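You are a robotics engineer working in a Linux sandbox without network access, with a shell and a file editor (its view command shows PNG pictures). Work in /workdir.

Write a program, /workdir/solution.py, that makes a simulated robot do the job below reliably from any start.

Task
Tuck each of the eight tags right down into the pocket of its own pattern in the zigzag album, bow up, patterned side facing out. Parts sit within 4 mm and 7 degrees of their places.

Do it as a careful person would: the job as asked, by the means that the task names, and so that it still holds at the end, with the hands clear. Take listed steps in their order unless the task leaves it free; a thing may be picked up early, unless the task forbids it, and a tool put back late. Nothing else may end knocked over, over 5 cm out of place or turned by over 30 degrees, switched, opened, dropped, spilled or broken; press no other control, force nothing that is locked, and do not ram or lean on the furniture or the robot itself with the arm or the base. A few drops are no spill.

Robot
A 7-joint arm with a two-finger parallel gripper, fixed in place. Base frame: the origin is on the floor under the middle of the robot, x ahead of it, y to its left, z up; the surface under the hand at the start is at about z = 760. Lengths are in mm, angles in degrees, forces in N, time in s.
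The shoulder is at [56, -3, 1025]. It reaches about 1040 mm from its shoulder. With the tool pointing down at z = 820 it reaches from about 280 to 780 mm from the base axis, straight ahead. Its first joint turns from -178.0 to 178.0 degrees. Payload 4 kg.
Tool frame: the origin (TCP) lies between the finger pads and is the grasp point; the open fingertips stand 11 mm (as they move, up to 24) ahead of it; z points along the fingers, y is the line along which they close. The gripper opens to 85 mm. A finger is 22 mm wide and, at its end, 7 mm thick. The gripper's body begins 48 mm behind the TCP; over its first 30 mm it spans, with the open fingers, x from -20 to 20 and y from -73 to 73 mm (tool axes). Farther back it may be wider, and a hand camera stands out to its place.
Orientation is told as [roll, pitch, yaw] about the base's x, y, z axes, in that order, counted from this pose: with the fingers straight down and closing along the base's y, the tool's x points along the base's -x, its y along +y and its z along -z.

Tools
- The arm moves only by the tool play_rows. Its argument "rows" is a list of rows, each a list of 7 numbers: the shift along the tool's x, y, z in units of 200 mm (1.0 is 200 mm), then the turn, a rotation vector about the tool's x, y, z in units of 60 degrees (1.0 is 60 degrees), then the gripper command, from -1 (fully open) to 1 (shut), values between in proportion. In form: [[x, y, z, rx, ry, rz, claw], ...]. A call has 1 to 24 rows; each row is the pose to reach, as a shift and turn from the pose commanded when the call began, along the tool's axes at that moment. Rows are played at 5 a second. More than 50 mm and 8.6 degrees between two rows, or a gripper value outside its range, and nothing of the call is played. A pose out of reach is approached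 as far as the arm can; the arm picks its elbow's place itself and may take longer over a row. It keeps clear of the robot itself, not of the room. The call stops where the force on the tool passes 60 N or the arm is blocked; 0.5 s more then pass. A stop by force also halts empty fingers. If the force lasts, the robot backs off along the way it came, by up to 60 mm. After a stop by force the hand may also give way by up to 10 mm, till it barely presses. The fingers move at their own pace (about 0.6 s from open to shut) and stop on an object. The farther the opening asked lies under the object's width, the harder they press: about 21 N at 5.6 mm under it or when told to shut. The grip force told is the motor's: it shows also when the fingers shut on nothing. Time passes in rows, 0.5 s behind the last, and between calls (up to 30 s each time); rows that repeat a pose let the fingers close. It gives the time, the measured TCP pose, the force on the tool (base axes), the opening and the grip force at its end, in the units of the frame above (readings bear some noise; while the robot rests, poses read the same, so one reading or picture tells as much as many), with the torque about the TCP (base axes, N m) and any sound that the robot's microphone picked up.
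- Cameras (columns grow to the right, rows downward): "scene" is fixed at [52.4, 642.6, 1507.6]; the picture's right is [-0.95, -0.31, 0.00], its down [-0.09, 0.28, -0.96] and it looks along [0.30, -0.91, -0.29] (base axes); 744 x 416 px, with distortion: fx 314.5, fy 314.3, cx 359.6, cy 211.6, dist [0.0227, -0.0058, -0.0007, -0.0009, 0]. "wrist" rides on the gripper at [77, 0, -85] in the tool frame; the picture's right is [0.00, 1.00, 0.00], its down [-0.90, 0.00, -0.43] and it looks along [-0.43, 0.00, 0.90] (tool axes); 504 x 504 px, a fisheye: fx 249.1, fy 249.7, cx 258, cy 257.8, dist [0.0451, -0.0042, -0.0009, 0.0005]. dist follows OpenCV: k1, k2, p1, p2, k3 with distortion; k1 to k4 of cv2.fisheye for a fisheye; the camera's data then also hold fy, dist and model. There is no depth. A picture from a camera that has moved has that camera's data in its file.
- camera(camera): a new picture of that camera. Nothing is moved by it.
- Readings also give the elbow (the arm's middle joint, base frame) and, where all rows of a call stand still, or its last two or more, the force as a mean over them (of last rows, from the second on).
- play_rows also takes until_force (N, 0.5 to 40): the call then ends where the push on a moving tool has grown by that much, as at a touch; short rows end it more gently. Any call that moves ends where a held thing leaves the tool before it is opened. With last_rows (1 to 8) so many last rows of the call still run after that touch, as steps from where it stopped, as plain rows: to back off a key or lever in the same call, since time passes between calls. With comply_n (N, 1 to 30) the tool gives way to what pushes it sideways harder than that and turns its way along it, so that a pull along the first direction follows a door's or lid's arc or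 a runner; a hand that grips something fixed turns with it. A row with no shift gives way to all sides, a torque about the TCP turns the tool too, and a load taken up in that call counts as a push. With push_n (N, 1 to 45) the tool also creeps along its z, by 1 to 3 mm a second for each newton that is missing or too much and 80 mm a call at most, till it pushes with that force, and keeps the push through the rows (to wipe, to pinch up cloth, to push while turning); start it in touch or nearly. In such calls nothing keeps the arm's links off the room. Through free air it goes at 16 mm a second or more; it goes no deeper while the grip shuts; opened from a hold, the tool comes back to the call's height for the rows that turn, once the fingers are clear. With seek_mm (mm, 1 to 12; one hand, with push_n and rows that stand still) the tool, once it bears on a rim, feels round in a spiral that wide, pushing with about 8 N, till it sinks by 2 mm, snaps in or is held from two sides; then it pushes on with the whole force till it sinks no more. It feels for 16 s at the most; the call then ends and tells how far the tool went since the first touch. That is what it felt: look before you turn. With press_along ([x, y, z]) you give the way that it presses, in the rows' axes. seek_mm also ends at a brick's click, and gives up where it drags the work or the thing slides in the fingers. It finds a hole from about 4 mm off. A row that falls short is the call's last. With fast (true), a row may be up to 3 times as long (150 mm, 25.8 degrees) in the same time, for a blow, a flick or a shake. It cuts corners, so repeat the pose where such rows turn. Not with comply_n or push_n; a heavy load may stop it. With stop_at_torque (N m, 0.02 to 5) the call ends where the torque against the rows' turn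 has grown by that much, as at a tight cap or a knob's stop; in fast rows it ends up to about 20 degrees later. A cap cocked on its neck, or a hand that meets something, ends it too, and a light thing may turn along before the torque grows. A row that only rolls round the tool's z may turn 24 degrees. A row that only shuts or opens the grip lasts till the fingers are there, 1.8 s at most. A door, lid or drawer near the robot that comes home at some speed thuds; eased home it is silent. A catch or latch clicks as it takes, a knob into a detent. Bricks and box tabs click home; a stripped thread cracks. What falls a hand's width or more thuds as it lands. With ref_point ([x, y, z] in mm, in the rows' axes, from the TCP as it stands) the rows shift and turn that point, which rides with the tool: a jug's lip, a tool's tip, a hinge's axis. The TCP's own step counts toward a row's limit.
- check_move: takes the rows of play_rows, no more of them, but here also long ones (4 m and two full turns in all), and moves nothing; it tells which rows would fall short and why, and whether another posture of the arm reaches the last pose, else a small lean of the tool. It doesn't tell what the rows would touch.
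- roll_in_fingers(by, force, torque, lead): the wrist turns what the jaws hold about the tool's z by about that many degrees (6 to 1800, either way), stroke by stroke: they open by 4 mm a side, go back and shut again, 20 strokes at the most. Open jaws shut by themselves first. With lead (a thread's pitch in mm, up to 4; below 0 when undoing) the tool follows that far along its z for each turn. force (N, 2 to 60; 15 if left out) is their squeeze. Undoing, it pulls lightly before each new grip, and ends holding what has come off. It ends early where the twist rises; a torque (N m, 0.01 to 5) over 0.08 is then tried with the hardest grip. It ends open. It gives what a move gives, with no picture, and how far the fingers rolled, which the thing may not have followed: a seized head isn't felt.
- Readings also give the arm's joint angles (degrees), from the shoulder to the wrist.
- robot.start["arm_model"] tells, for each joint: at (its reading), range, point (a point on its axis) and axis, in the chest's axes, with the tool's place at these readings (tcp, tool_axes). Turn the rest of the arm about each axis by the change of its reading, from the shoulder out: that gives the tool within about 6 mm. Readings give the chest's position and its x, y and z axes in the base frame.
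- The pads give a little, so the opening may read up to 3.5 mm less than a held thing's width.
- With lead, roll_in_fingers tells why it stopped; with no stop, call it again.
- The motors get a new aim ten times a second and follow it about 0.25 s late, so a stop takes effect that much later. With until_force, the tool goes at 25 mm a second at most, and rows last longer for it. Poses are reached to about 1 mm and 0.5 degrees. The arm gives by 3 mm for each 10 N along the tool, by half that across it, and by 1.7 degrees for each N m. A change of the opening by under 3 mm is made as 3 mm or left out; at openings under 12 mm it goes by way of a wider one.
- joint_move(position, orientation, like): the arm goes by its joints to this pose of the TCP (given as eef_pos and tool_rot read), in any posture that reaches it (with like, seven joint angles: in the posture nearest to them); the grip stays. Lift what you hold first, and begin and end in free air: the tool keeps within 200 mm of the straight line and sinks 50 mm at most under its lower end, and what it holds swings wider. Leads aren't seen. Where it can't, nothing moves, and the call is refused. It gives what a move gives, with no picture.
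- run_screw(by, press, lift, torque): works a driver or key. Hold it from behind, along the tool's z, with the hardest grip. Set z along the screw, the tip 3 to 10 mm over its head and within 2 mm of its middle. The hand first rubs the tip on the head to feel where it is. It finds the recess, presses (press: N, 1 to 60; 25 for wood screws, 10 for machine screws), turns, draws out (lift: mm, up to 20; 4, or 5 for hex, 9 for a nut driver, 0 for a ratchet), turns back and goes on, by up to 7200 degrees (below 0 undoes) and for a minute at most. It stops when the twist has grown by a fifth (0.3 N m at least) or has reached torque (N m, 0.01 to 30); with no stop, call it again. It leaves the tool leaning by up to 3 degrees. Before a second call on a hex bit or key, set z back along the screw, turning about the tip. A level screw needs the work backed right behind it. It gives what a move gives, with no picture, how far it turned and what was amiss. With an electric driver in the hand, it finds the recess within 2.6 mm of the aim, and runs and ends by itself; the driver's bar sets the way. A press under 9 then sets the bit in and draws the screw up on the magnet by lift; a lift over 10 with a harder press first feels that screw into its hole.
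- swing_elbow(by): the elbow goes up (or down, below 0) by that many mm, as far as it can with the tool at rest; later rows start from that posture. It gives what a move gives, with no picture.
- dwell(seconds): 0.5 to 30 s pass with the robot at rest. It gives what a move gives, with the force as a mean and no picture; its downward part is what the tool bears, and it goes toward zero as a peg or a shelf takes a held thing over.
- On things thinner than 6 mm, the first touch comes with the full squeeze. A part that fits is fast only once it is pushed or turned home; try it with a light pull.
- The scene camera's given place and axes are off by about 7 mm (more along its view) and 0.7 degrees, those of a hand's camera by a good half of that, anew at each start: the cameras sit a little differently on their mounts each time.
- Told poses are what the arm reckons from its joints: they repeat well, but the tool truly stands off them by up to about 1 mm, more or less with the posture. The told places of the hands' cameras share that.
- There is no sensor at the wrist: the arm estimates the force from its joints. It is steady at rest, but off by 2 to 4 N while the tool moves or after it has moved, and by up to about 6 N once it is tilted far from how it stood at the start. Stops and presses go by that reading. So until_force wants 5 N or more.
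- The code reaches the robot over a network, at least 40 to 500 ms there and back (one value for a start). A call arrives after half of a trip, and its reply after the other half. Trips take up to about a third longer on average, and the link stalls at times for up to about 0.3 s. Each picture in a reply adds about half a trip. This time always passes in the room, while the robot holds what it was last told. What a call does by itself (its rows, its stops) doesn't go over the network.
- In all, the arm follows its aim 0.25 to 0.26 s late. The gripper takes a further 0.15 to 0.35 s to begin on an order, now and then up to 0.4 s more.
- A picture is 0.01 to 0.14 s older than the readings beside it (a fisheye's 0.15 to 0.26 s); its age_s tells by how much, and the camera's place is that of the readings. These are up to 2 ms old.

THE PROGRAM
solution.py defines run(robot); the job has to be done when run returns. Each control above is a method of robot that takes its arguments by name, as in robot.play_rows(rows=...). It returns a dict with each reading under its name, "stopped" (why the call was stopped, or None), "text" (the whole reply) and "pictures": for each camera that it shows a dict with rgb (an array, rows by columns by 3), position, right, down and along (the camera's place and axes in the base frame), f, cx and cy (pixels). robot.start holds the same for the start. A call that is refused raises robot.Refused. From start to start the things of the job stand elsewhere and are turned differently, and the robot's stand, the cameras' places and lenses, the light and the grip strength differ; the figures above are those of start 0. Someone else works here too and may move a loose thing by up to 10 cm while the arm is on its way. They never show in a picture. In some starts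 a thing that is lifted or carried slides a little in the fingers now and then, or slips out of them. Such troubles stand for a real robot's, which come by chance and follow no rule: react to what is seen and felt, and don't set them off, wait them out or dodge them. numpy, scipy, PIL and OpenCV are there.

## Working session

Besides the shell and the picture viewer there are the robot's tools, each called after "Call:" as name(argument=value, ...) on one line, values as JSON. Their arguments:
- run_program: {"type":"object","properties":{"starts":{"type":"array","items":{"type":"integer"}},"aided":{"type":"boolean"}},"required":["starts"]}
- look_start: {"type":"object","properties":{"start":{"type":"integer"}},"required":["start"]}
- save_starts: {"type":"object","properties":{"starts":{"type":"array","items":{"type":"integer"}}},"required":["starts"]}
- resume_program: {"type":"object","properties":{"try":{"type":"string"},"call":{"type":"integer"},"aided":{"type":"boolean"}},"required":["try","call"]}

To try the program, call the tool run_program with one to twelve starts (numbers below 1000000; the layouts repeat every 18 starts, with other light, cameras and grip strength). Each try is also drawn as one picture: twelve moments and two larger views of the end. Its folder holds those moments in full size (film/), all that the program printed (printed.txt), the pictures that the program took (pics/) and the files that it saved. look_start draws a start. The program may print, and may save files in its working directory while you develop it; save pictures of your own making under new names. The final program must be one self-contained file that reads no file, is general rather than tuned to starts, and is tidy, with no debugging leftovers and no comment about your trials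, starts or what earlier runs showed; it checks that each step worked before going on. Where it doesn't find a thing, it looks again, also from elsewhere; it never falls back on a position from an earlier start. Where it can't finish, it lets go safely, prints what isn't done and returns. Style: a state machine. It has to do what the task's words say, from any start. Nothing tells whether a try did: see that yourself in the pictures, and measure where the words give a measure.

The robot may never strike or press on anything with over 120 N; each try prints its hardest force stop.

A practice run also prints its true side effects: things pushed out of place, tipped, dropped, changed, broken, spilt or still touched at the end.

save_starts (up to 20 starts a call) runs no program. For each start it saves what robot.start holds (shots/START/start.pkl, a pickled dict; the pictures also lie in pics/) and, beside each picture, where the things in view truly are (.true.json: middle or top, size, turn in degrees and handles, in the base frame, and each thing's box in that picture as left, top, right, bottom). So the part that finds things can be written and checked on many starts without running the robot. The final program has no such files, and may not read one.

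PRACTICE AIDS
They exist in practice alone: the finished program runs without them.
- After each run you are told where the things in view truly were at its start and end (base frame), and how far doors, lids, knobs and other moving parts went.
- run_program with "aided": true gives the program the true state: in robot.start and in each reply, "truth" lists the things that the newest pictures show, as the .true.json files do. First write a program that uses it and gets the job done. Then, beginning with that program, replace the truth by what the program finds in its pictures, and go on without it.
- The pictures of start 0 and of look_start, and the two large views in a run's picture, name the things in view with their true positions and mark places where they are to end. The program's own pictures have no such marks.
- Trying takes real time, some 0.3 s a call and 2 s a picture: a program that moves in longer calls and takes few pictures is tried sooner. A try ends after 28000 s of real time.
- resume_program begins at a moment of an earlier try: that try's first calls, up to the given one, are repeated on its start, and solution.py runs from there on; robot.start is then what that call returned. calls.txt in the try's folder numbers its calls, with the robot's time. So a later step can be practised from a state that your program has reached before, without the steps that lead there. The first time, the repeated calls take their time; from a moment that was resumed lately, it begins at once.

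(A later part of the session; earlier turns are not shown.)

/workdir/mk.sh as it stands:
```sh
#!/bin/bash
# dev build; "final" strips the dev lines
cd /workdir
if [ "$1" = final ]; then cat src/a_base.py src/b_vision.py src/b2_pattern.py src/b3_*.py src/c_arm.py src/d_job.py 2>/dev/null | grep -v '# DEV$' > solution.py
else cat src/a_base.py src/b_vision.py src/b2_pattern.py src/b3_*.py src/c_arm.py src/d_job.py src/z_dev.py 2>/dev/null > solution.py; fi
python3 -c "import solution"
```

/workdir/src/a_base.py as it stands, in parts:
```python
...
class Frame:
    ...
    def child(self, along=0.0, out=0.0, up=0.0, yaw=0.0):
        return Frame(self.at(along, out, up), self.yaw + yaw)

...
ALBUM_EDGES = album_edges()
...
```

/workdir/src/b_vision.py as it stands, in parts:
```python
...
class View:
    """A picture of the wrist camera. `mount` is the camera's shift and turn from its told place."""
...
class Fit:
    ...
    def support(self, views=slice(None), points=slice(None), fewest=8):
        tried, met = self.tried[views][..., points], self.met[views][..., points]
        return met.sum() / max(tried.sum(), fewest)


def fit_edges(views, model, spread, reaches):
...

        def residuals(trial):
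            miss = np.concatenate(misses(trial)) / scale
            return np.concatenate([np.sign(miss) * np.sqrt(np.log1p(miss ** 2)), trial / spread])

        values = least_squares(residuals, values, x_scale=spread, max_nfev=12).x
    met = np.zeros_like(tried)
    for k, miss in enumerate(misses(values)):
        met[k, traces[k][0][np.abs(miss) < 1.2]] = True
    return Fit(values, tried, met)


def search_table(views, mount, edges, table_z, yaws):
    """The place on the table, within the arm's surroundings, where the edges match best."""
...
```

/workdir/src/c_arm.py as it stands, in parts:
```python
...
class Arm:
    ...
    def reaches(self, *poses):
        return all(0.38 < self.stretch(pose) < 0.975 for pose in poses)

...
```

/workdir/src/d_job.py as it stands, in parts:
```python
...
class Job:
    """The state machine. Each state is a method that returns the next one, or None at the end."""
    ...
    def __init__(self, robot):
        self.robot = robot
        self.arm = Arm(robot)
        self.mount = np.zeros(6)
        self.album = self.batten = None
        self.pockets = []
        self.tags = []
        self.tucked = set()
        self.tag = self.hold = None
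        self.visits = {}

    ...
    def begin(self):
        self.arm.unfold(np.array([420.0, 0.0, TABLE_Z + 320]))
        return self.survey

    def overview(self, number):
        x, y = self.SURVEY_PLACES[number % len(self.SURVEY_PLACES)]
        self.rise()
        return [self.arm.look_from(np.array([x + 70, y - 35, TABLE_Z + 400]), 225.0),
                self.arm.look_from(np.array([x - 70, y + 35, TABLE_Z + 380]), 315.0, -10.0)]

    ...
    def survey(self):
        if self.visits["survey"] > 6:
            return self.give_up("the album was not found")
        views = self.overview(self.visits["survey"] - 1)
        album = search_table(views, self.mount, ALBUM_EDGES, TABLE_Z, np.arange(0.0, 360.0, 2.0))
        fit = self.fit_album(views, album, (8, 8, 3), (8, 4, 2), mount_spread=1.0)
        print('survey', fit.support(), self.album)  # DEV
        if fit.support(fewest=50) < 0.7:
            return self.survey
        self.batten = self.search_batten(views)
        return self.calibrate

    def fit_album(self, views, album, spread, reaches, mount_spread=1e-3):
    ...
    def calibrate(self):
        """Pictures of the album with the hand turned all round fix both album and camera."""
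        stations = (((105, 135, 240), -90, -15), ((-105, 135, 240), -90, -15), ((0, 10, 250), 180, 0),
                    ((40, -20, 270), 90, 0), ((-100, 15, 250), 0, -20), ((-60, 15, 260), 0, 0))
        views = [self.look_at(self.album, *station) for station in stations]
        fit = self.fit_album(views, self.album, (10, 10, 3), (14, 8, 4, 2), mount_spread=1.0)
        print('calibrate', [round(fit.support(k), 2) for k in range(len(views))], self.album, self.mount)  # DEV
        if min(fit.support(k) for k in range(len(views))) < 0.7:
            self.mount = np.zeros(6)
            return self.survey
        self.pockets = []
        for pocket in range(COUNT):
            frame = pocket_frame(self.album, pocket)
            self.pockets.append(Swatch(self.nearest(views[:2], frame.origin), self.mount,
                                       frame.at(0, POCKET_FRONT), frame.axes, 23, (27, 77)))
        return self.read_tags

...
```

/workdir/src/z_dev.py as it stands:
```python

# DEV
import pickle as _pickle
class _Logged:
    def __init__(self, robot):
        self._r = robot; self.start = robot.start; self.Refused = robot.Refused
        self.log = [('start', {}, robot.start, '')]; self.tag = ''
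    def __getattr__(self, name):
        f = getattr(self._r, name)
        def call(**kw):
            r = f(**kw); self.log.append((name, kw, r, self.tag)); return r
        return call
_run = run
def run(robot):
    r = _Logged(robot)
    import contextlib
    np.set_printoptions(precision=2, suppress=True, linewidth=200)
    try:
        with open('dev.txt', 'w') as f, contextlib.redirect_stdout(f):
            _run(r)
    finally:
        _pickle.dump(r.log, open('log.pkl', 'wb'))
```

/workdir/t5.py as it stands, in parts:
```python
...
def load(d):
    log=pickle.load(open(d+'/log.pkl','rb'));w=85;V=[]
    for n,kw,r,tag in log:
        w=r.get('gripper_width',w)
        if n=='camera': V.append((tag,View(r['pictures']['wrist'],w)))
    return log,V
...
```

```bash
cd /workdir; cat > t8.py <<'E'
from t5 import *
sets=[]
log,V=load('runs/007_start2');C=[v for t,v in V if t=='calibrate'];S=[v for t,v in V if t=='survey']
for g in range(3): sets.append((S[2*g:2*g+2],C[6*g:6*g+6]))
for d in ('006_start8','006_start9'):
    log,V=load('runs/'+d); sets.append(([v for t,v in V if t=='survey'],[v for t,v in V if t[0]=='a'][:6]))
class J: pass
rng=np.random.default_rng(0)
for S,C in sets:
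    j=J();j.mount=np.zeros(6)
    A=search_table(S,j.mount,ALBUM_EDGES,760,np.arange(0,360,2.))
    print(len(S),len(C),A)
    f=Job.fit_album(j,S,A,(8,8,3),(8,4,2),1.0);print(' survey',j.album,j.mount,f.support())
    for mode in range(3):
        ok=[];t0=time.time()
        for k in range(8):
            j=J();j.mount=np.zeros(6)
            A0=A.child(*rng.uniform(-9,9,2),0,rng.uniform(-1.5,1.5))
            if mode==0: f=Job.fit_album(j,C,A0,(10,10,3),(14,8,4,2),1.0)
            if mode==1: f=Job.fit_album(j,C,A0,(10,10,3),(28,20,14,8,4,2),1.0)
            if mode==2: f=Job.fit_album(j,S+C,A0,(10,10,3),(28,20,14,8,4,2),1.0)
            ok.append(round(float(f.support()),2))
        print('  ',mode,ok,j.album,j.mount,round((time.time()-t0)/8,1))
E
python3 t8.py
```

```text
2 6 Frame(origin=array([ 708., -135.,  760.]), yaw=np.float64(44.0))
 survey Frame(origin=array([ 711.12, -136.73,  760.  ]), yaw=np.float64(44.699716220646174)) [-1.34 -0.52  2.01 -0.1  -0.07  0.  ] 1.0
   0 [0.95, 0.62, 0.95, 0.6, 0.95, 0.46, 0.95, 0.95] Frame(origin=array([ 707.51, -140.63,  760.02]), yaw=np.float64(44.794513862105376)) [ 0.57  3.59  6.44 -0.17 -0.07 -0.07] 0.2
   1 [0.95, 0.95, 0.95, 0.95, 0.95, 0.95, 0.95, 0.95] Frame(origin=array([ 707.51, -140.63,  760.02]), yaw=np.float64(44.79459585824525)) [ 0.57  3.59  6.44 -0.17 -0.07 -0.07] 0.2
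   2 [0.96, 0.96, 0.96, 0.97, 0.96, 0.96, 0.96, 0.96] Frame(origin=array([ 707.5 , -140.63,  759.97]), yaw=np.float64(44.81947095936758)) [ 0.57  4.    6.54 -0.03 -0.08 -0.08] 0.2
2 6 Frame(origin=array([ 699., -135.,  760.]), yaw=np.float64(44.0))
 survey Frame(origin=array([ 695.55, -137.77,  760.  ]), yaw=np.float64(44.54668887727746)) [-3.94 -4.03 -3.48  0.16 -0.42 -0.13] 0.9354838709677419
   0 [0.43, 0.54, 0.61, 0.53, 0.57, 1.0, 0.3, 0.57] Frame(origin=array([ 705.43, -132.58,  760.11]), yaw=np.float64(44.35466350639172)) [ 2.39 -1.81  0.97 -0.12  0.21  0.01] 0.2
   1 [1.0, 1.0, 1.0, 1.0, 1.0, 1.0, 1.0, 1.0] Frame(origin=array([ 707.59, -140.54,  760.04]), yaw=np.float64(44.999089455293)) [ 0.13  5.14  6.21  0.25  0.05 -0.17] 0.2
   2 [1.0, 1.0, 1.0, 1.0, 1.0, 1.0, 1.0, 1.0] Frame(origin=array([ 707.64, -140.52,  760.19]), yaw=np.float64(45.059794998968314)) [ 0.17  4.89  5.97  0.13  0.05 -0.24] 0.2
2 6 Frame(origin=array([ 705., -138.,  760.]), yaw=np.float64(44.0))
 survey Frame(origin=array([ 708.27, -138.49,  760.  ]), yaw=np.float64(44.38508007008979)) [-1.04  0.09  1.61 -0.06 -0.3  -0.03] 1.0
   0 [0.58, 0.99, 0.99, 0.99, 0.99, 0.99, 0.58, 0.99] Frame(origin=array([ 707.38, -140.65,  760.05]), yaw=np.float64(45.01365989906441)) [ 0.69  3.63  6.22 -0.24 -0.06 -0.27] 0.2
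   1 [0.99, 0.99, 0.99, 0.99, 0.99, 0.99, 0.99, 0.99] Frame(origin=array([ 707.38, -140.64,  760.05]), yaw=np.float64(45.01338193784144)) [ 0.69  3.63  6.22 -0.24 -0.06 -0.27] 0.2
   2 [0.99, 0.99, 0.99, 0.99, 0.99, 0.99, 0.99, 0.99] Frame(origin=array([ 707.38, -140.67,  760.07]), yaw=np.float64(45.047283073708584)) [ 0.59  3.92  6.16 -0.15 -0.01 -0.28] 0.2
2 6 Frame(origin=array([ 660., -174.,  760.]), yaw=np.float64(44.0))
 survey Frame(origin=array([ 667.72, -176.95,  759.99]), yaw=np.float64(44.86745588711189)) [-2.95  3.48 -4.22 -0.08  0.02  0.13] 1.0
   0 [0.99, 0.32, 0.99, 0.99, 0.99, 0.99, 0.55, 0.99] Frame(origin=array([ 671.42, -176.14,  760.38]), yaw=np.float64(45.16713746314551)) [-0.22  2.43 -4.77  0.34  0.13 -0.03] 0.1
   1 [0.99, 0.99, 0.99, 0.99, 0.99, 0.99, 0.99, 0.99] Frame(origin=array([ 671.42, -176.14,  760.38]), yaw=np.float64(45.16656967195338)) [-0.22  2.43 -4.76  0.34  0.13 -0.02] 0.2
   2 [0.99, 0.99, 0.99, 0.99, 0.99, 0.99, 0.99, 0.99] Frame(origin=array([ 671.4 , -176.16,  760.44]), yaw=np.float64(45.073976415453465)) [ 0.16  1.03 -4.85 -0.08  0.01 -0.01] 0.2
2 6 Frame(origin=array([ 561., -138.,  760.]), yaw=np.float64(44.0))
 survey Frame(origin=array([ 565.48, -141.76,  760.01]), yaw=np.float64(44.90860880480988)) [ 0.88 -0.88  3.94 -0.06  0.19  0.15] 1.0
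   0 [1.0, 1.0, 1.0, 1.0, 1.0, 1.0, 1.0, 1.0] Frame(origin=array([ 565.24, -140.69,  760.44]), yaw=np.float64(44.87614222425628)) [ 0.47 -0.56  4.5   0.37  0.16  0.35] 0.2
   1 [1.0, 1.0, 1.0, 1.0, 1.0, 1.0, 1.0, 1.0] Frame(origin=array([ 565.24, -140.69,  760.44]), yaw=np.float64(44.87636873026919)) [ 0.47 -0.56  4.5   0.37  0.16  0.35] 0.2
   2 [1.0, 1.0, 1.0, 1.0, 1.0, 1.0, 1.0, 1.0] Frame(origin=array([ 564.94, -140.95,  760.58]), yaw=np.float64(44.72869663785405)) [ 0.71 -2.65  4.35 -0.28  0.08  0.37] 0.2
```

```bash
cd /workdir; python3 - <<'E'
s=open('src/d_job.py').read()
s=s.replace("""        views = self.overview(self.visits["survey"] - 1)
        album = search_table""","""        self.mount = np.zeros(6)
        views = self.distant_views = self.overview(self.visits["survey"] - 1)
        album = search_table""")
s=s.replace("""        fit = self.fit_album(views, self.album, (10, 10, 3), (14, 8, 4, 2), mount_spread=1.0)
""","""        self.mount = np.zeros(6)
        fit = self.fit_album(views + self.distant_views, self.album, (10, 10, 3), (28, 20, 14, 8, 4, 3),
                             mount_spread=1.0)
""")
s=s.replace("""< 0.7:
            self.mount = np.zeros(6)
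            return self.survey
        self.pockets""","""< 0.7:
            return self.survey
        self.pockets""")
s=s.replace("""        self.pockets = []
        self.tags = []
""","""        self.distant_views = []
        self.pockets = []
        self.tags = []
""",1)
open('src/d_job.py','w').write(s)
s=open('src/b_vision.py').read()
s=s.replace("np.abs(miss) < 1.2]] = True","np.abs(miss) < 0.6 * reaches[-1]]] = True")
open('src/b_vision.py','w').write(s)
E
./mk.sh
```

```text
(no output)
```

Call:
run_program(starts=[0,1,3,4,5,6,7,10], aided=true)

```text
start 0: the program ran to its end; ended at 325 s after 240 calls; force stops 0; side effects: none; picture: runs/008_start0/film.png
truly, at the start (base frame, mm): teal pocket tag middle [514.0, -34.0, 822.0], turned -133.0 degrees; pink pocket tag middle [439.0, -106.0, 822.0], turned -133.0 degrees; yellow pocket tag middle [582.0, 45.0, 822.0], turned -133.0 degrees; black pocket tag middle [368.0, -182.0, 822.0], turned 47.0 degrees; purple pocket tag middle [550.0, 4.0, 822.0], turned -133.0 degrees; green pocket tag middle [332.0, -220.0, 822.0], turned -133.0 degrees; red pocket tag middle [407.0, -148.0, 822.0], turned -133.0 degrees; blue pocket tag middle [479.0, -72.0, 822.0], turned 47.0 degrees; album cover middle [460.0, -604.0, 822.0], turned to 139.3 degrees (shut 0.0, open 194.0); slotted batten middle [459.0, -89.0, 773.0], turned -133.0 degrees
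truly, at the end (base frame, mm): teal pocket tag middle [736.0, -121.0, 844.0], turned -153.0 degrees; pink pocket tag middle [689.0, -146.0, 844.0], turned -153.0 degrees; yellow pocket tag middle [650.0, -184.0, 844.0], turned -117.0 degrees; black pocket tag middle [625.0, -234.0, 844.0], turned -117.0 degrees; purple pocket tag middle [587.0, -272.0, 844.0], turned -153.0 degrees; green pocket tag middle [539.0, -296.0, 844.0], turned -153.0 degrees; red pocket tag middle [499.0, -335.0, 844.0], turned -117.0 degrees; blue pocket tag middle [476.0, -382.0, 844.0], turned -117.0 degrees; pocket album middle [599.0, -245.0, 812.0], turned -135.0 degrees; slotted batten middle [459.0, -90.0, 773.0], turned -133.0 degrees; metal table lamp middle [696.0, -506.0, 1081.0], turned -135.0 degrees; lamp button middle [650.0, -518.0, 789.0], slid to -0.0 (shut 0.0, open 4.0); album cover middle [460.0, -604.0, 822.0], turned to 139.3 degrees (shut 0.0, open 194.0); lamp shade middle [696.0, -506.0, 1289.0], turned to 0.0 degrees (shut 0.0, open 360.0)
truly, parts that move: album cover turns from 0 (shut) to 194 (open) degrees: 139.3 at the start, 139.3 to 139.3 on the way, 139.3 at the end; lamp button slides from 0 (shut) to 4 (open) mm: -0 at the start, -0 to -0 on the way, -0 at the end; lamp shade turns from 0 (shut) to 360 (open) degrees: 0 at the start, 0 to 0 on the way, 0 at the end; pink page turns from 0 (shut) to 186 (open) degrees: 10.6 at the start, 10.6 to 10.6 on the way, 10.6 at the end

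start 1: the program ran to its end; ended at 332 s after 236 calls; force stops 0; side effects: none; picture: runs/008_start1/film.png
truly, at the start (base frame, mm): teal pocket tag middle [606.0, 14.0, 822.0], turned -131.0 degrees; pink pocket tag middle [534.0, -61.0, 822.0], turned -131.0 degrees; yellow pocket tag middle [671.0, 96.0, 822.0], turned -131.0 degrees; black pocket tag middle [465.0, -139.0, 822.0], turned 49.0 degrees; purple pocket tag middle [641.0, 53.0, 822.0], turned -131.0 degrees; green pocket tag middle [431.0, -178.0, 822.0], turned -131.0 degrees; red pocket tag middle [503.0, -103.0, 822.0], turned -131.0 degrees; blue pocket tag middle [572.0, -25.0, 822.0], turned 49.0 degrees; slotted batten middle [553.0, -43.0, 773.0], turned -131.0 degrees; pocket album middle [633.0, -138.0, 812.0], turned -135.0 degrees
truly, at the end (base frame, mm): teal pocket tag middle [774.0, -16.0, 844.0], turned -153.0 degrees; pink pocket tag middle [725.0, -38.0, 836.0], turned -153.0 degrees; yellow pocket tag middle [686.0, -81.0, 844.0], turned -117.0 degrees; black pocket tag middle [662.0, -129.0, 844.0], turned -118.0 degrees; purple pocket tag middle [625.0, -166.0, 844.0], turned -154.0 degrees; green pocket tag middle [575.0, -191.0, 844.0], turned -153.0 degrees; red pocket tag middle [535.0, -230.0, 844.0], turned -118.0 degrees; blue pocket tag middle [510.0, -278.0, 844.0], turned -117.0 degrees; pocket album middle [635.0, -140.0, 812.0], turned -135.0 degrees; slotted batten middle [552.0, -42.0, 773.0], turned -132.0 degrees; metal table lamp middle [731.0, -400.0, 1081.0], turned -135.0 degrees; lamp button middle [686.0, -412.0, 789.0], slid to -0.0 (shut 0.0, open 4.0); album cover middle [495.0, -498.0, 822.0], turned to 139.3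 degrees (shut 0.0, open 194.0); lamp shade middle [731.0, -400.0, 1289.0], turned to 0.0 degrees (shut 0.0, open 360.0)
truly, parts that move: lamp shade turns from 0 (shut) to 360 (open) degrees: 0 at the start, 0 to 0 on the way, 0 at the end; lamp button slides from 0 (shut) to 4 (open) mm: -0 at the start, -0 to -0 on the way, -0 at the end; album cover turns from 0 (shut) to 194 (open) degrees: 139.3 at the start, 139.3 to 139.3 on the way, 139.3 at the end; pink page turns from 0 (shut) to 186 (open) degrees: 10.6 at the start, 10.6 to 10.6 on the way, 10.6 at the end

start 3: the program ran to its end; ended at 417 s after 236 calls; force stops 0; side effects: none; picture: runs/008_start3/film.png
truly, at the start (base frame, mm): teal pocket tag middle [570.0, -67.0, 822.0], turned -138.0 degrees; pink pocket tag middle [489.0, -133.0, 822.0], turned -138.0 degrees; yellow pocket tag middle [644.0, 5.0, 822.0], turned -138.0 degrees; black pocket tag middle [411.0, -202.0, 822.0], turned 42.0 degrees; purple pocket tag middle [609.0, -33.0, 822.0], turned -138.0 degrees; green pocket tag middle [372.0, -236.0, 822.0], turned -138.0 degrees; red pocket tag middle [453.0, -171.0, 822.0], turned -138.0 degrees; blue pocket tag middle [531.0, -102.0, 822.0], turned 42.0 degrees; album cover middle [460.0, -533.0, 822.0], turned to 139.3 degrees (shut 0.0, open 194.0); metal table lamp middle [696.0, -435.0, 1081.0], turned -135.0 degrees; dotted tag middle [419.0, -676.0, 840.0], turned -135.0 degrees; scrapbook album middle [412.0, -712.0, 822.0], turned -135.0 degrees; pink page middle [399.0, -698.0, 820.0], turned to 10.6 degrees (shut 0.0, open 186.0); slotted batten middle [510.0, -117.0, 773.0], turned -138.0 degrees; teal page middle [402.0, -710.0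, 823.0], turned to 6.8 degrees (shut 0.0, open 182.0); journal card middle [381.0, -733.0, 848.0], turned -131.0 degrees
truly, at the end (base frame, mm): teal pocket tag middle [737.0, -51.0, 844.0], turned -153.0 degrees; pink pocket tag middle [690.0, -75.0, 844.0], turned -153.0 degrees; yellow pocket tag middle [650.0, -117.0, 844.0], turned -117.0 degrees; black pocket tag middle [626.0, -163.0, 844.0], turned -117.0 degrees; purple pocket tag middle [588.0, -201.0, 844.0], turned -153.0 degrees; green pocket tag middle [539.0, -225.0, 844.0], turned -154.0 degrees; red pocket tag middle [501.0, -265.0, 844.0], turned -117.0 degrees; blue pocket tag middle [475.0, -312.0, 844.0], turned -117.0 degrees; pocket album middle [600.0, -175.0, 812.0], turned -135.0 degrees; slotted batten middle [510.0, -118.0, 773.0], turned -138.0 degrees; metal table lamp middle [696.0, -435.0, 1081.0], turned -135.0 degrees; lamp button middle [650.0, -447.0, 789.0], slid to -0.0 (shut 0.0, open 4.0); album cover middle [460.0, -533.0, 822.0], turned to 139.3 degrees (shut 0.0, open 194.0); lamp shade middle [696.0, -435.0, 1289.0], turned to 0.0 degrees (shut 0.0, open 360.0)
truly, parts that move: album cover turns from 0 (shut) to 194 (open) degrees: 139.3 at the start, 139.3 to 139.3 on the way, 139.3 at the end; pink page turns from 0 (shut) to 186 (open) degrees: 10.6 at the start, 10.6 to 10.6 on the way, 10.6 at the end; teal page turns from 0 (shut) to 182 (open) degrees: 6.8 at the start, 6.8 to 6.8 on the way, 6.8 at the end; lamp shade turns from 0 (shut) to 360 (open) degrees: 0 at the start, 0 to 0 on the way, 0 at the end; lamp button slides from 0 (shut) to 4 (open) mm: -0 at the start, -0 to -0 on the way, -0 at the end

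start 4: the program ran to its end; ended at 203 s after 143 calls; force stops 0; side effects: none; picture: runs/008_start4/film.png
truly, at the start (base frame, mm): teal pocket tag middle [661.0, -75.0, 822.0], turned -137.0 degrees; pink pocket tag middle [582.0, -142.0, 822.0], turned -137.0 degrees; yellow pocket tag middle [734.0, 0.0, 822.0], turned -137.0 degrees; black pocket tag middle [506.0, -213.0, 822.0], turned 43.0 degrees; purple pocket tag middle [699.0, -39.0, 822.0], turned -137.0 degrees; green pocket tag middle [468.0, -249.0, 822.0], turned -137.0 degrees; red pocket tag middle [548.0, -181.0, 822.0], turned -137.0 degrees; blue pocket tag middle [624.0, -110.0, 822.0], turned 43.0 degrees
truly, at the end (base frame, mm): teal pocket tag middle [844.0, -86.0, 844.0], turned -153.0 degrees; pink pocket tag middle [796.0, -110.0, 844.0], turned -154.0 degrees; yellow pocket tag middle [755.0, -150.0, 844.0], turned -118.0 degrees; black pocket tag middle [587.0, -157.0, 787.0], turned 10.0 degrees; purple pocket tag middle [699.0, -39.0, 822.0], turned -137.0 degrees; green pocket tag middle [468.0, -249.0, 822.0], turned -137.0 degrees; red pocket tag middle [548.0, -181.0, 822.0], turned -137.0 degrees; blue pocket tag middle [619.0, -105.0, 822.0], turned 43.0 degrees; pocket album middle [705.0, -209.0, 812.0], turned -135.0 degrees; slotted batten middle [603.0, -126.0, 773.0], turned -137.0 degrees; metal table lamp middle [802.0, -470.0, 1081.0], turned -135.0 degrees; lamp button middle [756.0, -482.0, 789.0], slid to -0.0 (shut 0.0, open 4.0); album cover middle [566.0, -568.0, 822.0], turned to 139.3 degrees (shut 0.0, open 194.0); lamp shade middle [802.0, -470.0, 1289.0], turned to 0.0 degrees (shut 0.0, open 360.0)
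truly, parts that move: lamp button slides from 0 (shut) to 4 (open) mm: -0 at the start, -0 to -0 on the way, -0 at the end; album cover turns from 0 (shut) to 194 (open) degrees: 139.3 at the start, 139.3 to 139.3 on the way, 139.3 at the end; lamp shade turns from 0 (shut) to 360 (open) degrees: 0 at the start, 0 to 0 on the way, 0 at the end

start 5: the program ran to its end; ended at 361 s after 246 calls; force stops 0; side effects: none; picture: runs/008_start5/film.png
truly, at the start (base frame, mm): teal pocket tag middle [506.0, 0.0, 822.0], turned -135.0 degrees; pink pocket tag middle [430.0, -71.0, 822.0], turned -135.0 degrees; yellow pocket tag middle [576.0, 78.0, 822.0], turned -135.0 degrees; black pocket tag middle [357.0, -145.0, 822.0], turned 45.0 degrees; purple pocket tag middle [543.0, 37.0, 822.0], turned -135.0 degrees; green pocket tag middle [320.0, -182.0, 822.0], turned -135.0 degrees; red pocket tag middle [397.0, -111.0, 822.0], turned -135.0 degrees; blue pocket tag middle [470.0, -37.0, 822.0], turned 45.0 degrees; slotted batten middle [450.0, -54.0, 773.0], turned -135.0 degrees; pocket album middle [562.0, -138.0, 812.0], turned -135.0 degrees; metal table lamp middle [661.0, -400.0, 1081.0], turned -135.0 degrees; lamp shade middle [661.0, -400.0, 1289.0], turned to 0.0 degrees (shut 0.0, open 360.0)
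truly, at the end (base frame, mm): teal pocket tag middle [703.0, -16.0, 844.0], turned -153.0 degrees; pink pocket tag middle [656.0, -40.0, 844.0], turned -153.0 degrees; yellow pocket tag middle [616.0, -80.0, 844.0], turned -117.0 degrees; black pocket tag middle [591.0, -129.0, 844.0], turned -118.0 degrees; purple pocket tag middle [551.0, -166.0, 844.0], turned -153.0 degrees; green pocket tag middle [505.0, -190.0, 844.0], turned -154.0 degrees; red pocket tag middle [465.0, -230.0, 844.0], turned -117.0 degrees; blue pocket tag middle [439.0, -279.0, 844.0], turned -117.0 degrees; pocket album middle [564.0, -140.0, 812.0], turned -135.0 degrees; slotted batten middle [450.0, -54.0, 773.0], turned -135.0 degrees; metal table lamp middle [661.0, -400.0, 1081.0], turned -135.0 degrees; lamp button middle [615.0, -412.0, 789.0], slid to -0.0 (shut 0.0, open 4.0); album cover middle [425.0, -497.0, 822.0], turned to 139.3 degrees (shut 0.0, open 194.0); lamp shade middle [661.0, -400.0, 1289.0], turned to 0.0 degrees (shut 0.0, open 360.0)
truly, parts that move: lamp shade turns from 0 (shut) to 360 (open) degrees: 0 at the start, 0 to 0 on the way, 0 at the end; lamp button slides from 0 (shut) to 4 (open) mm: -0 at the start, -0 to -0 on the way, -0 at the end; album cover turns from 0 (shut) to 194 (open) degrees: 139.3 at the start, 139.3 to 139.3 on the way, 139.3 at the end; pink page turns from 0 (shut) to 186 (open) degrees: 10.6 at the start, 10.6 to 10.6 on the way, 10.6 at the end

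start 6: the program ran to its end; ended at 347 s after 236 calls; force stops 0; side effects: none; picture: runs/008_start6/film.png
truly, at the start (base frame, mm): teal pocket tag middle [540.0, -104.0, 822.0], turned -132.0 degrees; pink pocket tag middle [467.0, -178.0, 822.0], turned -132.0 degrees; yellow pocket tag middle [606.0, -23.0, 822.0], turned -132.0 degrees; black pocket tag middle [398.0, -255.0, 822.0], turned 48.0 degrees; purple pocket tag middle [575.0, -65.0, 822.0], turned -132.0 degrees; green pocket tag middle [363.0, -294.0, 822.0], turned -132.0 degrees; red pocket tag middle [436.0, -220.0, 822.0], turned -132.0 degrees; blue pocket tag middle [506.0, -142.0, 822.0], turned 48.0 degrees; slotted batten middle [486.0, -160.0, 773.0], turned -132.0 degrees
truly, at the end (base frame, mm): teal pocket tag middle [737.0, -122.0, 844.0], turned -153.0 degrees; pink pocket tag middle [689.0, -147.0, 844.0], turned -153.0 degrees; yellow pocket tag middle [650.0, -185.0, 844.0], turned -117.0 degrees; black pocket tag middle [626.0, -234.0, 844.0], turned -117.0 degrees; purple pocket tag middle [589.0, -272.0, 844.0], turned -153.0 degrees; green pocket tag middle [540.0, -297.0, 844.0], turned -153.0 degrees; red pocket tag middle [500.0, -335.0, 844.0], turned -117.0 degrees; blue pocket tag middle [476.0, -383.0, 844.0], turned -118.0 degrees; pocket album middle [600.0, -246.0, 812.0], turned -135.0 degrees; slotted batten middle [487.0, -161.0, 773.0], turned -132.0 degrees; metal table lamp middle [696.0, -506.0, 1081.0], turned -135.0 degrees; lamp button middle [650.0, -518.0, 789.0], slid to -0.0 (shut 0.0, open 4.0); album cover middle [460.0, -604.0, 822.0], turned to 139.3 degrees (shut 0.0, open 194.0); lamp shade middle [696.0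, -506.0, 1289.0], turned to 0.0 degrees (shut 0.0, open 360.0)
truly, parts that move: lamp button slides from 0 (shut) to 4 (open) mm: -0 at the start, -0 to -0 on the way, -0 at the end; album cover turns from 0 (shut) to 194 (open) degrees: 139.3 at the start, 139.3 to 139.3 on the way, 139.3 at the end; lamp shade turns from 0 (shut) to 360 (open) degrees: 0 at the start, 0 to 0 on the way, 0 at the end; pink page turns from 0 (shut) to 186 (open) degrees: 10.6 at the start, 10.6 to 10.6 on the way, 10.6 at the end

start 7: the program ran to its end; ended at 352 s after 238 calls; force stops 0; side effects: none; picture: runs/008_start7/film.png
truly, at the start (base frame, mm): teal pocket tag middle [608.0, 51.0, 822.0], turned -137.0 degrees; pink pocket tag middle [528.0, -16.0, 822.0], turned -137.0 degrees; yellow pocket tag middle [681.0, 126.0, 822.0], turned -137.0 degrees; black pocket tag middle [452.0, -87.0, 822.0], turned 43.0 degrees; purple pocket tag middle [646.0, 87.0, 822.0], turned -137.0 degrees; green pocket tag middle [414.0, -122.0, 822.0], turned -137.0 degrees; red pocket tag middle [494.0, -55.0, 822.0], turned -137.0 degrees; blue pocket tag middle [570.0, 16.0, 822.0], turned 43.0 degrees; slotted batten middle [549.0, 0.0, 773.0], turned -137.0 degrees; pocket album middle [668.0, -102.0, 812.0], turned -135.0 degrees
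truly, at the end (base frame, mm): teal pocket tag middle [810.0, 19.0, 844.0], turned -153.0 degrees; pink pocket tag middle [763.0, -6.0, 844.0], turned -153.0 degrees; yellow pocket tag middle [724.0, -45.0, 844.0], turned -117.0 degrees; black pocket tag middle [698.0, -95.0, 844.0], turned -117.0 degrees; purple pocket tag middle [660.0, -132.0, 844.0], turned -154.0 degrees; green pocket tag middle [613.0, -155.0, 844.0], turned -153.0 degrees; red pocket tag middle [573.0, -196.0, 844.0], turned -118.0 degrees; blue pocket tag middle [547.0, -244.0, 844.0], turned -118.0 degrees; pocket album middle [672.0, -106.0, 812.0], turned -135.0 degrees; slotted batten middle [550.0, -1.0, 773.0], turned -137.0 degrees; metal table lamp middle [767.0, -364.0, 1081.0], turned -135.0 degrees; lamp button middle [721.0, -376.0, 789.0], slid to -0.0 (shut 0.0, open 4.0); album cover middle [531.0, -462.0, 822.0], turned to 139.3 degrees (shut 0.0, open 194.0); lamp shade middle [767.0, -364.0, 1289.0], turned to 0.0 degrees (shut 0.0, open 360.0)
truly, parts that move: lamp shade turns from 0 (shut) to 360 (open) degrees: 0 at the start, 0 to 0 on the way, 0 at the end; lamp button slides from 0 (shut) to 4 (open) mm: -0 at the start, -0 to -0 on the way, -0 at the end; album cover turns from 0 (shut) to 194 (open) degrees: 139.3 at the start, 139.3 to 139.3 on the way, 139.3 at the end; pink page turns from 0 (shut) to 186 (open) degrees: 10.6 at the start, 10.6 to 10.6 on the way, 10.6 at the end

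start 10: the program ran to its end; ended at 259 s after 146 calls; force stops 0; side effects: none; picture: runs/008_start10/film.png
truly, at the start (base frame, mm): teal pocket tag middle [606.0, -60.0, 822.0], turned -140.0 degrees; pink pocket tag middle [523.0, -123.0, 822.0], turned -140.0 degrees; yellow pocket tag middle [683.0, 10.0, 822.0], turned -140.0 degrees; black pocket tag middle [443.0, -189.0, 822.0], turned 40.0 degrees; purple pocket tag middle [646.0, -27.0, 822.0], turned -140.0 degrees; green pocket tag middle [403.0, -222.0, 822.0], turned -140.0 degrees; red pocket tag middle [486.0, -160.0, 822.0], turned -140.0 degrees; blue pocket tag middle [566.0, -94.0, 822.0], turned 40.0 degrees; slotted batten middle [545.0, -108.0, 773.0], turned -140.0 degrees
truly, at the end (base frame, mm): teal pocket tag middle [606.0, -60.0, 822.0], turned -140.0 degrees; pink pocket tag middle [523.0, -123.0, 822.0], turned -140.0 degrees; yellow pocket tag middle [683.0, 10.0, 822.0], turned -140.0 degrees; black pocket tag middle [443.0, -189.0, 822.0], turned 40.0 degrees; purple pocket tag middle [646.0, -27.0, 822.0], turned -140.0 degrees; green pocket tag middle [403.0, -222.0, 822.0], turned -140.0 degrees; red pocket tag middle [486.0, -160.0, 822.0], turned -140.0 degrees; blue pocket tag middle [566.0, -94.0, 822.0], turned 40.0 degrees; slotted batten middle [545.0, -108.0, 773.0], turned -140.0 degrees; pocket album middle [633.0, -208.0, 812.0], turned -135.0 degrees; metal table lamp cord middle [950.0, -109.0, 769.0]; metal table lamp middle [732.0, -470.0, 1081.0], turned -135.0 degrees; lamp button middle [686.0, -482.0, 789.0], slid to -0.0 (shut 0.0, open 4.0)
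truly, parts that move: lamp button slides from 0 (shut) to 4 (open) mm: -0 at the start, -0 to -0 on the way, -0 at the end; album cover turns from 0 (shut) to 194 (open) degrees: 139.3 at the start, 139.3 to 139.3 on the way, 139.3 at the end; lamp shade turns from 0 (shut) to 360 (open) degrees: 0 at the start, 0 to 0 on the way, 0 at the end
```

```bash
cd /workdir; sed -i 's/np.float64//g' runs/008_*/dev.txt; echo == 1; sed -n 1,16p runs/008_start1/dev.txt | cut -c1-200; echo == 4; tail -22 runs/008_start4/dev.txt | cut -c1-160; echo == 10; head -12 runs/008_start10/dev.txt | cut -c1-200; echo == 3;  head -12 runs/008_start3/dev.txt | cut -c1-200
```

```text
== 1
survey 1.0 Frame(origin=array([ 636.87, -136.53,  760.  ]), yaw=(45.42206983778731))
calibrate [(1.0), (1.0), (1.0), (1.0), (1.0), (1.0)] Frame(origin=array([ 634.81, -141.65,  760.05]), yaw=(44.892680809991596)) [ 1.89  2.12  4.04 -0.04 -0.24  0.5 ]
read [0.91 0.85 0.61 0.86 0.74 0.87 0.95 0.86] Frame(origin=array([551.32, -43.42, 760.  ]), yaw=(48.603889067602054)) [-3.2 -2.7  3.  -2.1  2.6  3.4  3.5 -2.7]
match [(0, False, 2), (1, True, 4), (2, False, 1), (3, False, 6), (4, True, 0), (5, False, 7), (6, False, 3), (7, False, 5)] [0.13 0.16 0.11 0.06 0.2  0.14 0.35 0.3 ]
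choose 5 7 Hold(heading=0.0, lean=(-10.0), foot=array([ 16.76,   0.  , 109.53]))
confirm [1.   0.59 0.72] [0.71] [ 0.1 -0.9  0.  -0.6  1.  -0.6  0.2  0.   0.2]
confirm [0.7  0.55 0.62] [0.71 0.75] [ 0.1  0.  -0.  -0.2 -0.5 -0.3 -1.1 -0.   0.2]
align 1.0 30 [-0.63  0.18 -0.08] [10.5, 53.9, 36.6, 42.5, -33.3, 80.2, -139.1]
enter 0 [-0.6 -0.1 -0.5] [0.2, 0.7, 1.1]
seat [ 0.2 -0.7 -0.3] [-0.9, 1.5, 8.1] None
choose 3 6 Hold(heading=0.0, lean=(0.0), foot=array([  0.,   0., 109.]))
confirm [0.86 0.69 0.81] [0.7] [-0.4 -0.1 -0.2 -0.3  0.9 -0.3  0.1  0.6  0.9]
confirm [0.83 0.78 0.82] [0.68 0.7 ] [ 0.3  0.1  0.   0.1 -0.5 -0.2 -0.7  0.2  1. ]
align 1.0 33 [ 0.09 -1.2  -0.17] [11.3, 54.6, 39.7, 41.3, -29.1, 89.2, -139.7]
enter 0 [-0.3  0.   0.7] [-0.8, 4.3, 4.5]
seat [-0.   0.8  6.9] [-1.1, 2.4, 4.1] stopped in row 5: the force on the tool changed by as much as was asked; the commanded pose now lies on the row's line, as far along as the tool got
== 4
choose 3 6 Hold(heading=0.0, lean=(-15.0), foot=array([ 25.11,   0.  , 108.69]))
confirm [1.   0.88 0.88] [0.72] [-0.2 -0.3 -0.1 -0.4  0.5 -0.   0.1  0.4  0.5]
confirm [0.8  0.74 0.8 ] [0.72 0.66] [ 0.1  0.2  0.  -0.1 -0.1 -0.1 -0.3  0.2  0.5]
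align 1.0 31 [-0.14 -1.14 -0.15] [0.8, 56.0, 38.4, 39.3, -40.6, 79.4, -129.7]
enter 0 [-0.4  0.2  0. ] [-1.8, 0.9, -1.1]
seat [ 0.2 -0.4 -0.1] [-3.6, -1.1, 5.0] None
choose 7 5 Hold(heading=0.0, lean=(-35.0), foot=array([56.78,  0.  , 98.1 ]))
confirm [1.   0.88] [0.74] [ 0.2  0.8 -0.  -0.7  0.  -0.3 -1.1]
confirm [0.83 0.73] [0.81 0.72] [ 0.1  0.6 -0.1 -0.4 -0.6 -0.4 -0.2]
align 0.7 37 [ 0.39 -0.32 -0.23] [-20.2, 55.1, 21.7, 45.8, -53.0, 85.2, -76.5]
enter 0 [ 0.  -0.8 -0.5] [-3.5, -0.5, -1.5]
seat [ 0.3 -1.1 -0.3] [-1.1, -2.7, 4.6] None
choose 1 4 Hold(heading=0.0, lean=(-35.0), foot=array([56.78,  0.  , 98.1 ]))
confirm [0.88 0.91 1.  ] [0.74] [ 0.  -2.3 -0.  -0.5  1.5 -0.2  0.8  0.2  1.4]
confirm [0.77 0.5  0.78] [0.65 0.74] [-0.1  0.2  0.3 -0.4  1.  -0.4  0.2 -0.2 -0.6]
align 1.0 22 [ 0.2  -1.38  0.16] [-5.5, 56.9, 28.5, 34.5, 0.6, 117.5, 45.5]
enter 0 [-181.5    1.5   58.4] [-4.8, 0.4, -4.5]
enter 2.5 [-180.5   -0.3   56.7] [-3.7, 0.0, -2.8]
enter -2.5 [-175.8    3.4   54.3] [-2.4, -1.4, -2.9]
enter 5 [-176.4   -2.4   52.6] [-2.4, 0.2, -3.7]
enter -5 [-166.8    6.8   53.9] [-3.6, -0.3, -2.6]
Not done: a tag does not go in
== 10
survey 0.9591836734693877 Frame(origin=array([ 711.33, -133.98,  759.99]), yaw=(224.63499767198))
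calibrate [(0.96), (0.71), (1.0), (0.81), (1.0), (0.73)] Frame(origin=array([ 711.46, -136.44,  760.17]), yaw=(224.61672149433534)) [-0.47  2.37 -3.11 -0.2   0.15  0.19]
read [0.47 0.54 0.88 0.73 0.74 0.65 0.4  0.48] Frame(origin=array([ 545.29, -108.62,  759.99]), yaw=(219.4224065256163)) [ 2.1 -2.  -2.  -2.3  3.1 -3.2  0.7  2.8]
read [0.49 0.52 0.9  0.78 0.7  0.69 0.4  0.52] Frame(origin=array([ 545.42, -108.73,  760.17]), yaw=(219.45608930769595)) [ 2.2 -2.  -2.  -2.3  3.3 -2.8  1.1  2.6]
read [0.54 0.49 0.94 0.79 0.76 0.65 0.41 0.48] Frame(origin=array([ 545.59, -108.74,  760.17]), yaw=(219.35939689715244)) [ 3.8 -1.9 -1.9 -2.3  3.1 -3.1  0.8  2.7]
read [0.56 0.5  0.9  0.73 0.74 0.67 0.37 0.47] Frame(origin=array([ 545.42, -108.99,  760.17]), yaw=(219.4118388848852)) [ 3.2 -1.9 -1.9 -2.2  3.1 -3.1  0.8  3. ]
read [0.59 0.57 0.92 0.79 0.7  0.64 0.37 0.48] Frame(origin=array([ 545.79, -108.54,  760.17]), yaw=(219.42145887591406)) [ 3.3 -2.  -1.9 -2.3  3.4 -2.9  1.1  2.6]
read [0.62 0.54 0.88 0.69 0.74 0.65 0.4  0.52] Frame(origin=array([ 545.69, -108.51,  760.17]), yaw=(219.43474755984005)) [ 2.9 -2.1 -2.1 -2.5  3.2 -3.   0.8  2.7]
read [0.45 0.57 0.96 0.75 0.67 0.66 0.41 0.41] Frame(origin=array([ 545.87, -108.67,  760.17]), yaw=(219.42219841782992)) [ 3.7 -2.  -1.9 -2.2  3.3 -2.9  1.   2.7]
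read [0.55 0.52 0.9  0.77 0.76 0.65 0.44 0.47] Frame(origin=array([ 545.69, -108.6 ,  760.17]), yaw=(219.436486979687)) [ 2.4 -2.  -2.  -2.3  3.3 -2.9  0.9  2.6]
read [0.49 0.57 0.94 0.75 0.71 0.66 0.38 0.52] Frame(origin=array([ 545.56, -108.73,  760.17]), yaw=(219.4516266894947)) [ 3.8 -2.  -1.9 -2.3  3.2 -3.   1.   2.7]
Not done: the batten was not found
== 3
survey 1.0 Frame(origin=array([ 596.72, -176.43,  760.  ]), yaw=(44.8262350240487))
calibrate [(1.0), (1.0), (1.0), (1.0), (1.0), (1.0)] Frame(origin=array([ 600.55, -176.55,  760.02]), yaw=(45.03575755724664)) [ 0.85  0.26 -2.02  0.26  0.03 -0.13]
read [0.95 0.96 0.77 0.76 0.75 0.77 0.98 0.88] Frame(origin=array([ 509.44, -117.34,  760.  ]), yaw=(41.64376135193328)) [-2.7 -2.7  2.8 -2.5  2.5  2.7  2.7 -2.2]
match [(0, False, 2), (1, True, 4), (2, False, 1), (3, False, 6), (4, True, 0), (5, False, 7), (6, False, 3), (7, False, 5)] [0.08 0.14 0.08 0.11 0.25 0.15 0.18 0.14]
choose 5 7 Hold(heading=0.0, lean=(-5.0), foot=array([  8.37,   0.  , 109.63]))
confirm [1.   0.97 0.88] [0.63] [-0.1 -1.4  0.  -0.4  0.8 -0.   0.8  0.8  1.1]
confirm [0.68 0.57 0.86] [0.63 0.74] [ 0.1  0.1 -0.   0.  -0.3  0.2 -1.2  0.7  1.2]
align 1.0 32 [-0.61 -0.21  0.01] [9.1, 51.9, 35.1, 45.9, -28.0, 82.2, -137.5]
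enter 0 [-0.3  0.2  0.3] [-2.5, -0.6, 0.4]
seat [ 0.6 -0.1  0.2] [-1.8, -0.9, 6.6] None
choose 3 6 Hold(heading=0.0, lean=(0.0), foot=array([  0.,   0., 109.]))
confirm [1.   0.88 0.88] [0.62] [ 0.3  0.1 -0.  -0.5  0.4  0.1 -0.   0.4  0.7]
```

```bash
cd /workdir; cat > t9.py <<'E'
from t5 import *
import glob
# in-hand tag pose by truth at every picture
def rel(r,name):
    v=View(r['pictures']['wrist'],1.6)
    for t in r.get('truth',[]):
        if t['name'].startswith(name) and 'pocket tag' in t['name']:
            return (np.array(t['centre'])-v.tool_at)@v.tool_axes,t
    return None,None
order=['teal','pink','yellow','black','purple','green','red','blue']
if __name__=='__main__':
  for d in sys.argv[1:]:
    log=pickle.load(open(d+'/log.pkl','rb'));k=-1;line=''
    print(d)
    for i,(n,kw,r,tag) in enumerate(log):
        if n=='camera' and tag in('grip','carry','align','insert'):
            if tag=='grip' and last!='grip':
                k+=1;print(line);line=order[k%8][:4]+f' #{i}';p0=None
            p,t=rel(r,order[k%8])
            if p is None: line+=' | -'
            else:
                if p0 is None: p0=p
                line+=f' | {np.round(p-p0).astype(int)} t{t["tilt"]}'
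        if n=='camera': last=tag
    print(line)
E
python3 t9.py runs/008_start{1,4,0}
```

```text
runs/008_start1

teal #36 | [0 0 0] t0 | [-1  0  0] t0 | [-1  0  0] t0 | [0 0 0] t3 | [0 1 0] t3
pink #61 | [0 0 0] t0 | [ 1 -1 14] t0 | [ 0  0 14] t0 | [ 1  0 14] t3 | [ 1  3 14] t1
yell #86 | [0 0 0] t0 | [ 1 -1  5] t0 | [ 1 -1  6] t1 | [ 0 -1  5] t3 | [ 0 -1  5] t2
blac #112 | [0 0 0] t0 | [ 1 -1  1] t0 | [-2 -1  5] t0 | [-2 -1  5] t3 | [-2  0  4] t2
purp #138 | [0 0 0] t0 | [ 0  0 -1] t0 | [1 0 0] t0 | [0 1 0] t3 | [1 0 0] t2
gree #163 | [0 0 0] t0 | [0 1 0] t0 | [ 0  1 -1] t0 | [ 0  1 -1] t3 | [0 1 0] t2
red #188 | [0 0 0] t0 | [ 0  0 -1] t0 | [0 0 0] t0 | [ 0  0 -1] t3 | [ 0  1 -1] t2
blue #213 | [0 0 0] t0 | [0 0 0] t0 | [2 1 1] t0 | [2 1 1] t3 | [2 1 0] t2
runs/008_start4

teal #36 | [0 0 0] t0 | [ 0  1 -1] t0 | [0 1 0] t0 | [ 0  0 -1] t3 | [ 0  2 -1] t3
pink #61 | [0 0 0] t0 | [0 0 0] t0 | [0 0 0] t0 | [ 0  1 -1] t3 | [0 1 0] t2
yell #86 | [0 0 0] t0 | [ 0  0 -1] t0 | [-1 -1  0] t0 | [ 0  0 -1] t3 | [0 0 0] t2
blac #112 | [0 0 0] t0 | [0 0 0] t0 | [0 0 0] t1 | [ 0 -1 -1] t1 | [ 0  0 -1] t2 | [0 0 0] t3 | [ 0  0 -1] t5 | [ 0 -1 -1] t6 | [ 0 -1 -1] t8
runs/008_start0

teal #36 | [0 0 0] t0 | [ 0 -1 -1] t0 | [ 1  0 -1] t0 | [ 1 -1 -1] t3 | [ 0  0 -1] t2
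pink #61 | [0 0 0] t0 | [-1  0 -1] t0 | [ 0  0 -1] t0 | [ 0  0 -1] t3 | [ 0  2 -1] t2
yell #86 | [0 0 0] t0 | [0 0 1] t0 | [ 0 -1  0] t0 | [ 0 -1  0] t3 | [-1  0  0] t2
blac #112 | [0 0 0] t0 | [0 1 0] t0 | [-1  2  0] t0 | [-1  2 -1] t3 | [-1  3  0] t2
purp #138 | [0 0 0] t0 | [0 0 0] t0 | [0 0 0] t0 | [0 0 0] t3 | [1 1 0] t2
gree #163 | [0 0 0] t0 | [ 0  0 -1] t0 | [-1  0 -1] t0 | [-1  0 -1] t3 | [0 0 0] t2
red #188 | [0 0 0] t3 | [ -1   0 125] t3 | [  77 -109  125] t3 | [  78 -153   76] t3 | [  78 -168   61] t3 | [  75 -168   56] t3
blue #218 | [0 0 0] t1 | [  0   1 126] t1 | [  72 -154  126] t1 | [  72 -199   86] t1 | [  71 -214   67] t1
```

```bash
cd /workdir; python3 - <<'E'
import pickle
log=pickle.load(open('runs/008_start4/log.pkl','rb'))
for i,(n,kw,r,tag) in enumerate(log):
    if 105<i<126 and n!='camera': print(i,tag,len(kw.get('rows',[])),r['eef_pos'],r['tool_rot'],r['joint angles'],r['gripper_width'],(r['stopped'] or '')[:200])
print(log[0][2]['arm_model'])
E
```

```text
106 locate 1 [375.2, -184.9, 905.0] [0.1, -0.2, -137.3] [-26.1, 18.1, 5.5, 113.9, -2.1, 48.1, 75.4] 26.0 
108 locate 6 [515.0, -208.5, 918.3] [-0.2, -35.1, -137.1] [-0.7, 47.9, 16.3, 68.9, 16.7, 85.2, 52.2] 26.0 
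110 grip 7 [514.9, -208.5, 878.9] [-0.2, -35.1, -136.7] [-0.7, 50.5, 15.8, 71.5, 16.7, 80.3, 50.5] 26.0 
111 grip 5 [515.5, -208.7, 878.6] [-0.2, -35.1, -136.7] [-0.7, 50.6, 15.8, 71.4, 16.6, 80.3, 50.4] 1.5 
113 grip 4 [515.2, -208.7, 907.2] [-0.2, -35.1, -136.7] [-0.7, 48.5, 15.9, 69.8, 17.0, 83.6, 51.8] 1.5 
114 grip 4 [515.1, -208.9, 1004.2] [-0.1, -35.0, -136.7] [-1.2, 43.1, 16.1, 61.4, 18.3, 95.9, 57.0] 1.5 
116 carry 22 [541.3, -204.2, 1004.8] [0.5, -34.5, -161.9] [-6.6, 56.4, 23.6, 34.6, 4.1, 117.3, 44.1] 1.5 
118 carry 22 [541.3, -204.1, 1004.9] [0.6, -34.4, -162.3] [-5.5, 56.9, 28.5, 34.5, 0.6, 117.5, 45.5] 1.5 
120 insert 22 [541.2, -204.4, 1003.6] [0.5, -34.5, -162.8] [-5.7, 57.1, 28.5, 34.3, 0.3, 117.7, 45.0] 1.5 
121 insert 22 [542.1, -203.7, 1003.3] [0.9, -33.8, -164.2] [-6.1, 56.8, 27.6, 34.3, 0.3, 117.5, 43.4] 1.5 
123 insert 22 [542.0, -203.9, 1003.2] [1.0, -33.8, -164.8] [-6.3, 57.0, 27.6, 34.0, 0.1, 117.8, 43.0] 1.5 
124 insert 22 [542.0, -203.7, 1002.0] [1.0, -33.8, -165.2] [-6.4, 57.2, 27.6, 33.7, -0.1, 118.0, 42.6] 1.5 
125 insert 22 [544.3, -203.2, 1001.6] [2.1, -32.4, -168.1] [-10.4, 55.9, 13.3, 33.9, 8.5, 117.4, 35.2] 1.5 
{'at': [-60.29, 4.09, 1.17, 90.78, -0.08, 85.12, -118.51], 'range': [[-175.0, 175.0], [-126.0, 126.0], [-175.0, 175.0], [2.0, 145.0], [-175.0, 175.0], [-117.0, 117.0], [-175.0, 175.0]], 'point': [[60.0, 0.0, -128.4], [55.3, -2.7, 0.0], [57.2, -18.8, 209.8], [70.2, -28.8, 419.7], [175.1, -208.2, 402.0], [225.6, -300.8, 393.0], [225.8, -300.8, 225.6]], 'axis': [[0.0, 0.0, 1.0], [0.8685, 0.4956, 0.0], [-0.0353, 0.0619, -0.9975], [0.8784, 0.4779, -0.0015], [-0.476, 0.8753, 0.0848], [0.8785, 0.4778, 0.0], [-0.0001, 0.0003, 1.0]], 'slides': [False, False, False, False, False, False, False], 'tcp': [225.8, -300.8, 83.5], 'tool_axes':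 [[-1.0, -0.0006, -0.0001], [-0.0006, 1.0, -0.0003], [0.0001, -0.0003, -1.0]]}
```

```bash
cd /workdir; cat > t9.py <<'E'
from t5 import *
import glob
def tags(r): return [t for t in r.get('truth',[]) if 'pocket tag' in t['name']]
def rel(r,name=None):
    v=View(r['pictures']['wrist'],1.6)
    c=[((np.array(t['centre'])-v.tool_at)@v.tool_axes,t) for t in tags(r) if name in (None,t['name'])]
    return min(c,key=lambda x:np.linalg.norm(x[0]-(0,0,50))) if c else (None,None)
if __name__=='__main__':
  for d in sys.argv[1:]:
    log=pickle.load(open(d+'/log.pkl','rb'));line='';big=False;last=''
    print(d)
    for i,(n,kw,r,tag) in enumerate(log):
        if n=='camera' and tag in('grip','carry','align','insert','lift'):
            if tag=='grip' and last!='grip':
                if big: print(line)
                p0,t=rel(r);name=t['name'];line=name[:4]+f' #{i}';big=False
            p,t=rel(r,name)
            if p is None: line+=' | -';big=True
            else:
                line+=f' | {np.round(p-p0).astype(int)} t{t["tilt"]}'; big|=np.abs((p-p0)[[0,2]]).max()>1.7
        if n=='camera': last=tag
    if big: print(line)
E
python3 t9.py runs/008_start* runs/007*
```

```text
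runs/008_start0
blue #188 | [0 0 0] t0 | [1 0 0] t0 | [ 2 -1  0] t0 | [ 1 -2  0] t3 | [ 2 -2  0] t3 | [ 2 -2  0] t3
runs/008_start1
pink #61 | [0 0 0] t0 | [ 1 -1 14] t0 | [ 0  0 14] t0 | [ 1  0 14] t3 | [ 1  3 14] t1
yell #86 | [0 0 0] t0 | [ 1 -1  5] t0 | [ 1 -1  6] t1 | [ 0 -1  5] t3 | [ 0 -1  5] t2
blac #112 | [0 0 0] t0 | [ 1 -1  1] t0 | [-2 -1  5] t0 | [-2 -1  5] t3 | [-2  0  4] t2
blue #213 | [0 0 0] t0 | [0 0 0] t0 | [2 1 1] t0 | [2 1 1] t3 | [2 1 0] t2
runs/008_start10
runs/008_start3
runs/008_start4
runs/008_start5
runs/008_start6
runs/008_start7
blue #214 | [0 0 0] t0 | [ 0  0 -1] t0 | [ 1  0 -1] t0 | [ 2  1 -1] t3 | [2 1 0] t3
runs/007_start2
blue #250 | [0 0 0] t0 | [ 0 -1  0] t0 | [ 2  1 -1] t0 | [ 1  1 -1] t3 | [1 1 0] t3
```

```bash
cd /workdir; cat > t10.py <<'E'
from t5 import *
def strip(d,idx,r0=190,r1=400,hw=28,s=4):
    log=pickle.load(open(d+'/log.pkl','rb'));out=[]
    for i in idx:
        while log[i][0]!='camera': i+=1
        p=log[i][2]['pictures']['wrist'];c=int(p['cx'])
        im=np.asarray(p['rgb'])[r0:r1,c-hw:c+hw]
        im=cv2.resize((np.clip(im/255*1.2,0,1)**.75*255).astype(np.uint8),None,fx=s,fy=s,interpolation=cv2.INTER_CUBIC)
        cv2.putText(im,f'{i} {log[i][3]}',(2,14),0,.5,(255,255,0));out.append(im)
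    return np.hstack(out)
if __name__=='__main__':
    Image.fromarray(strip(sys.argv[1],[int(a) for a in sys.argv[2:]])).save('v/a.png')
E
python3 t10.py runs/008_start1 61 62 65 67 69 40 42
```

```text
(no output)
```

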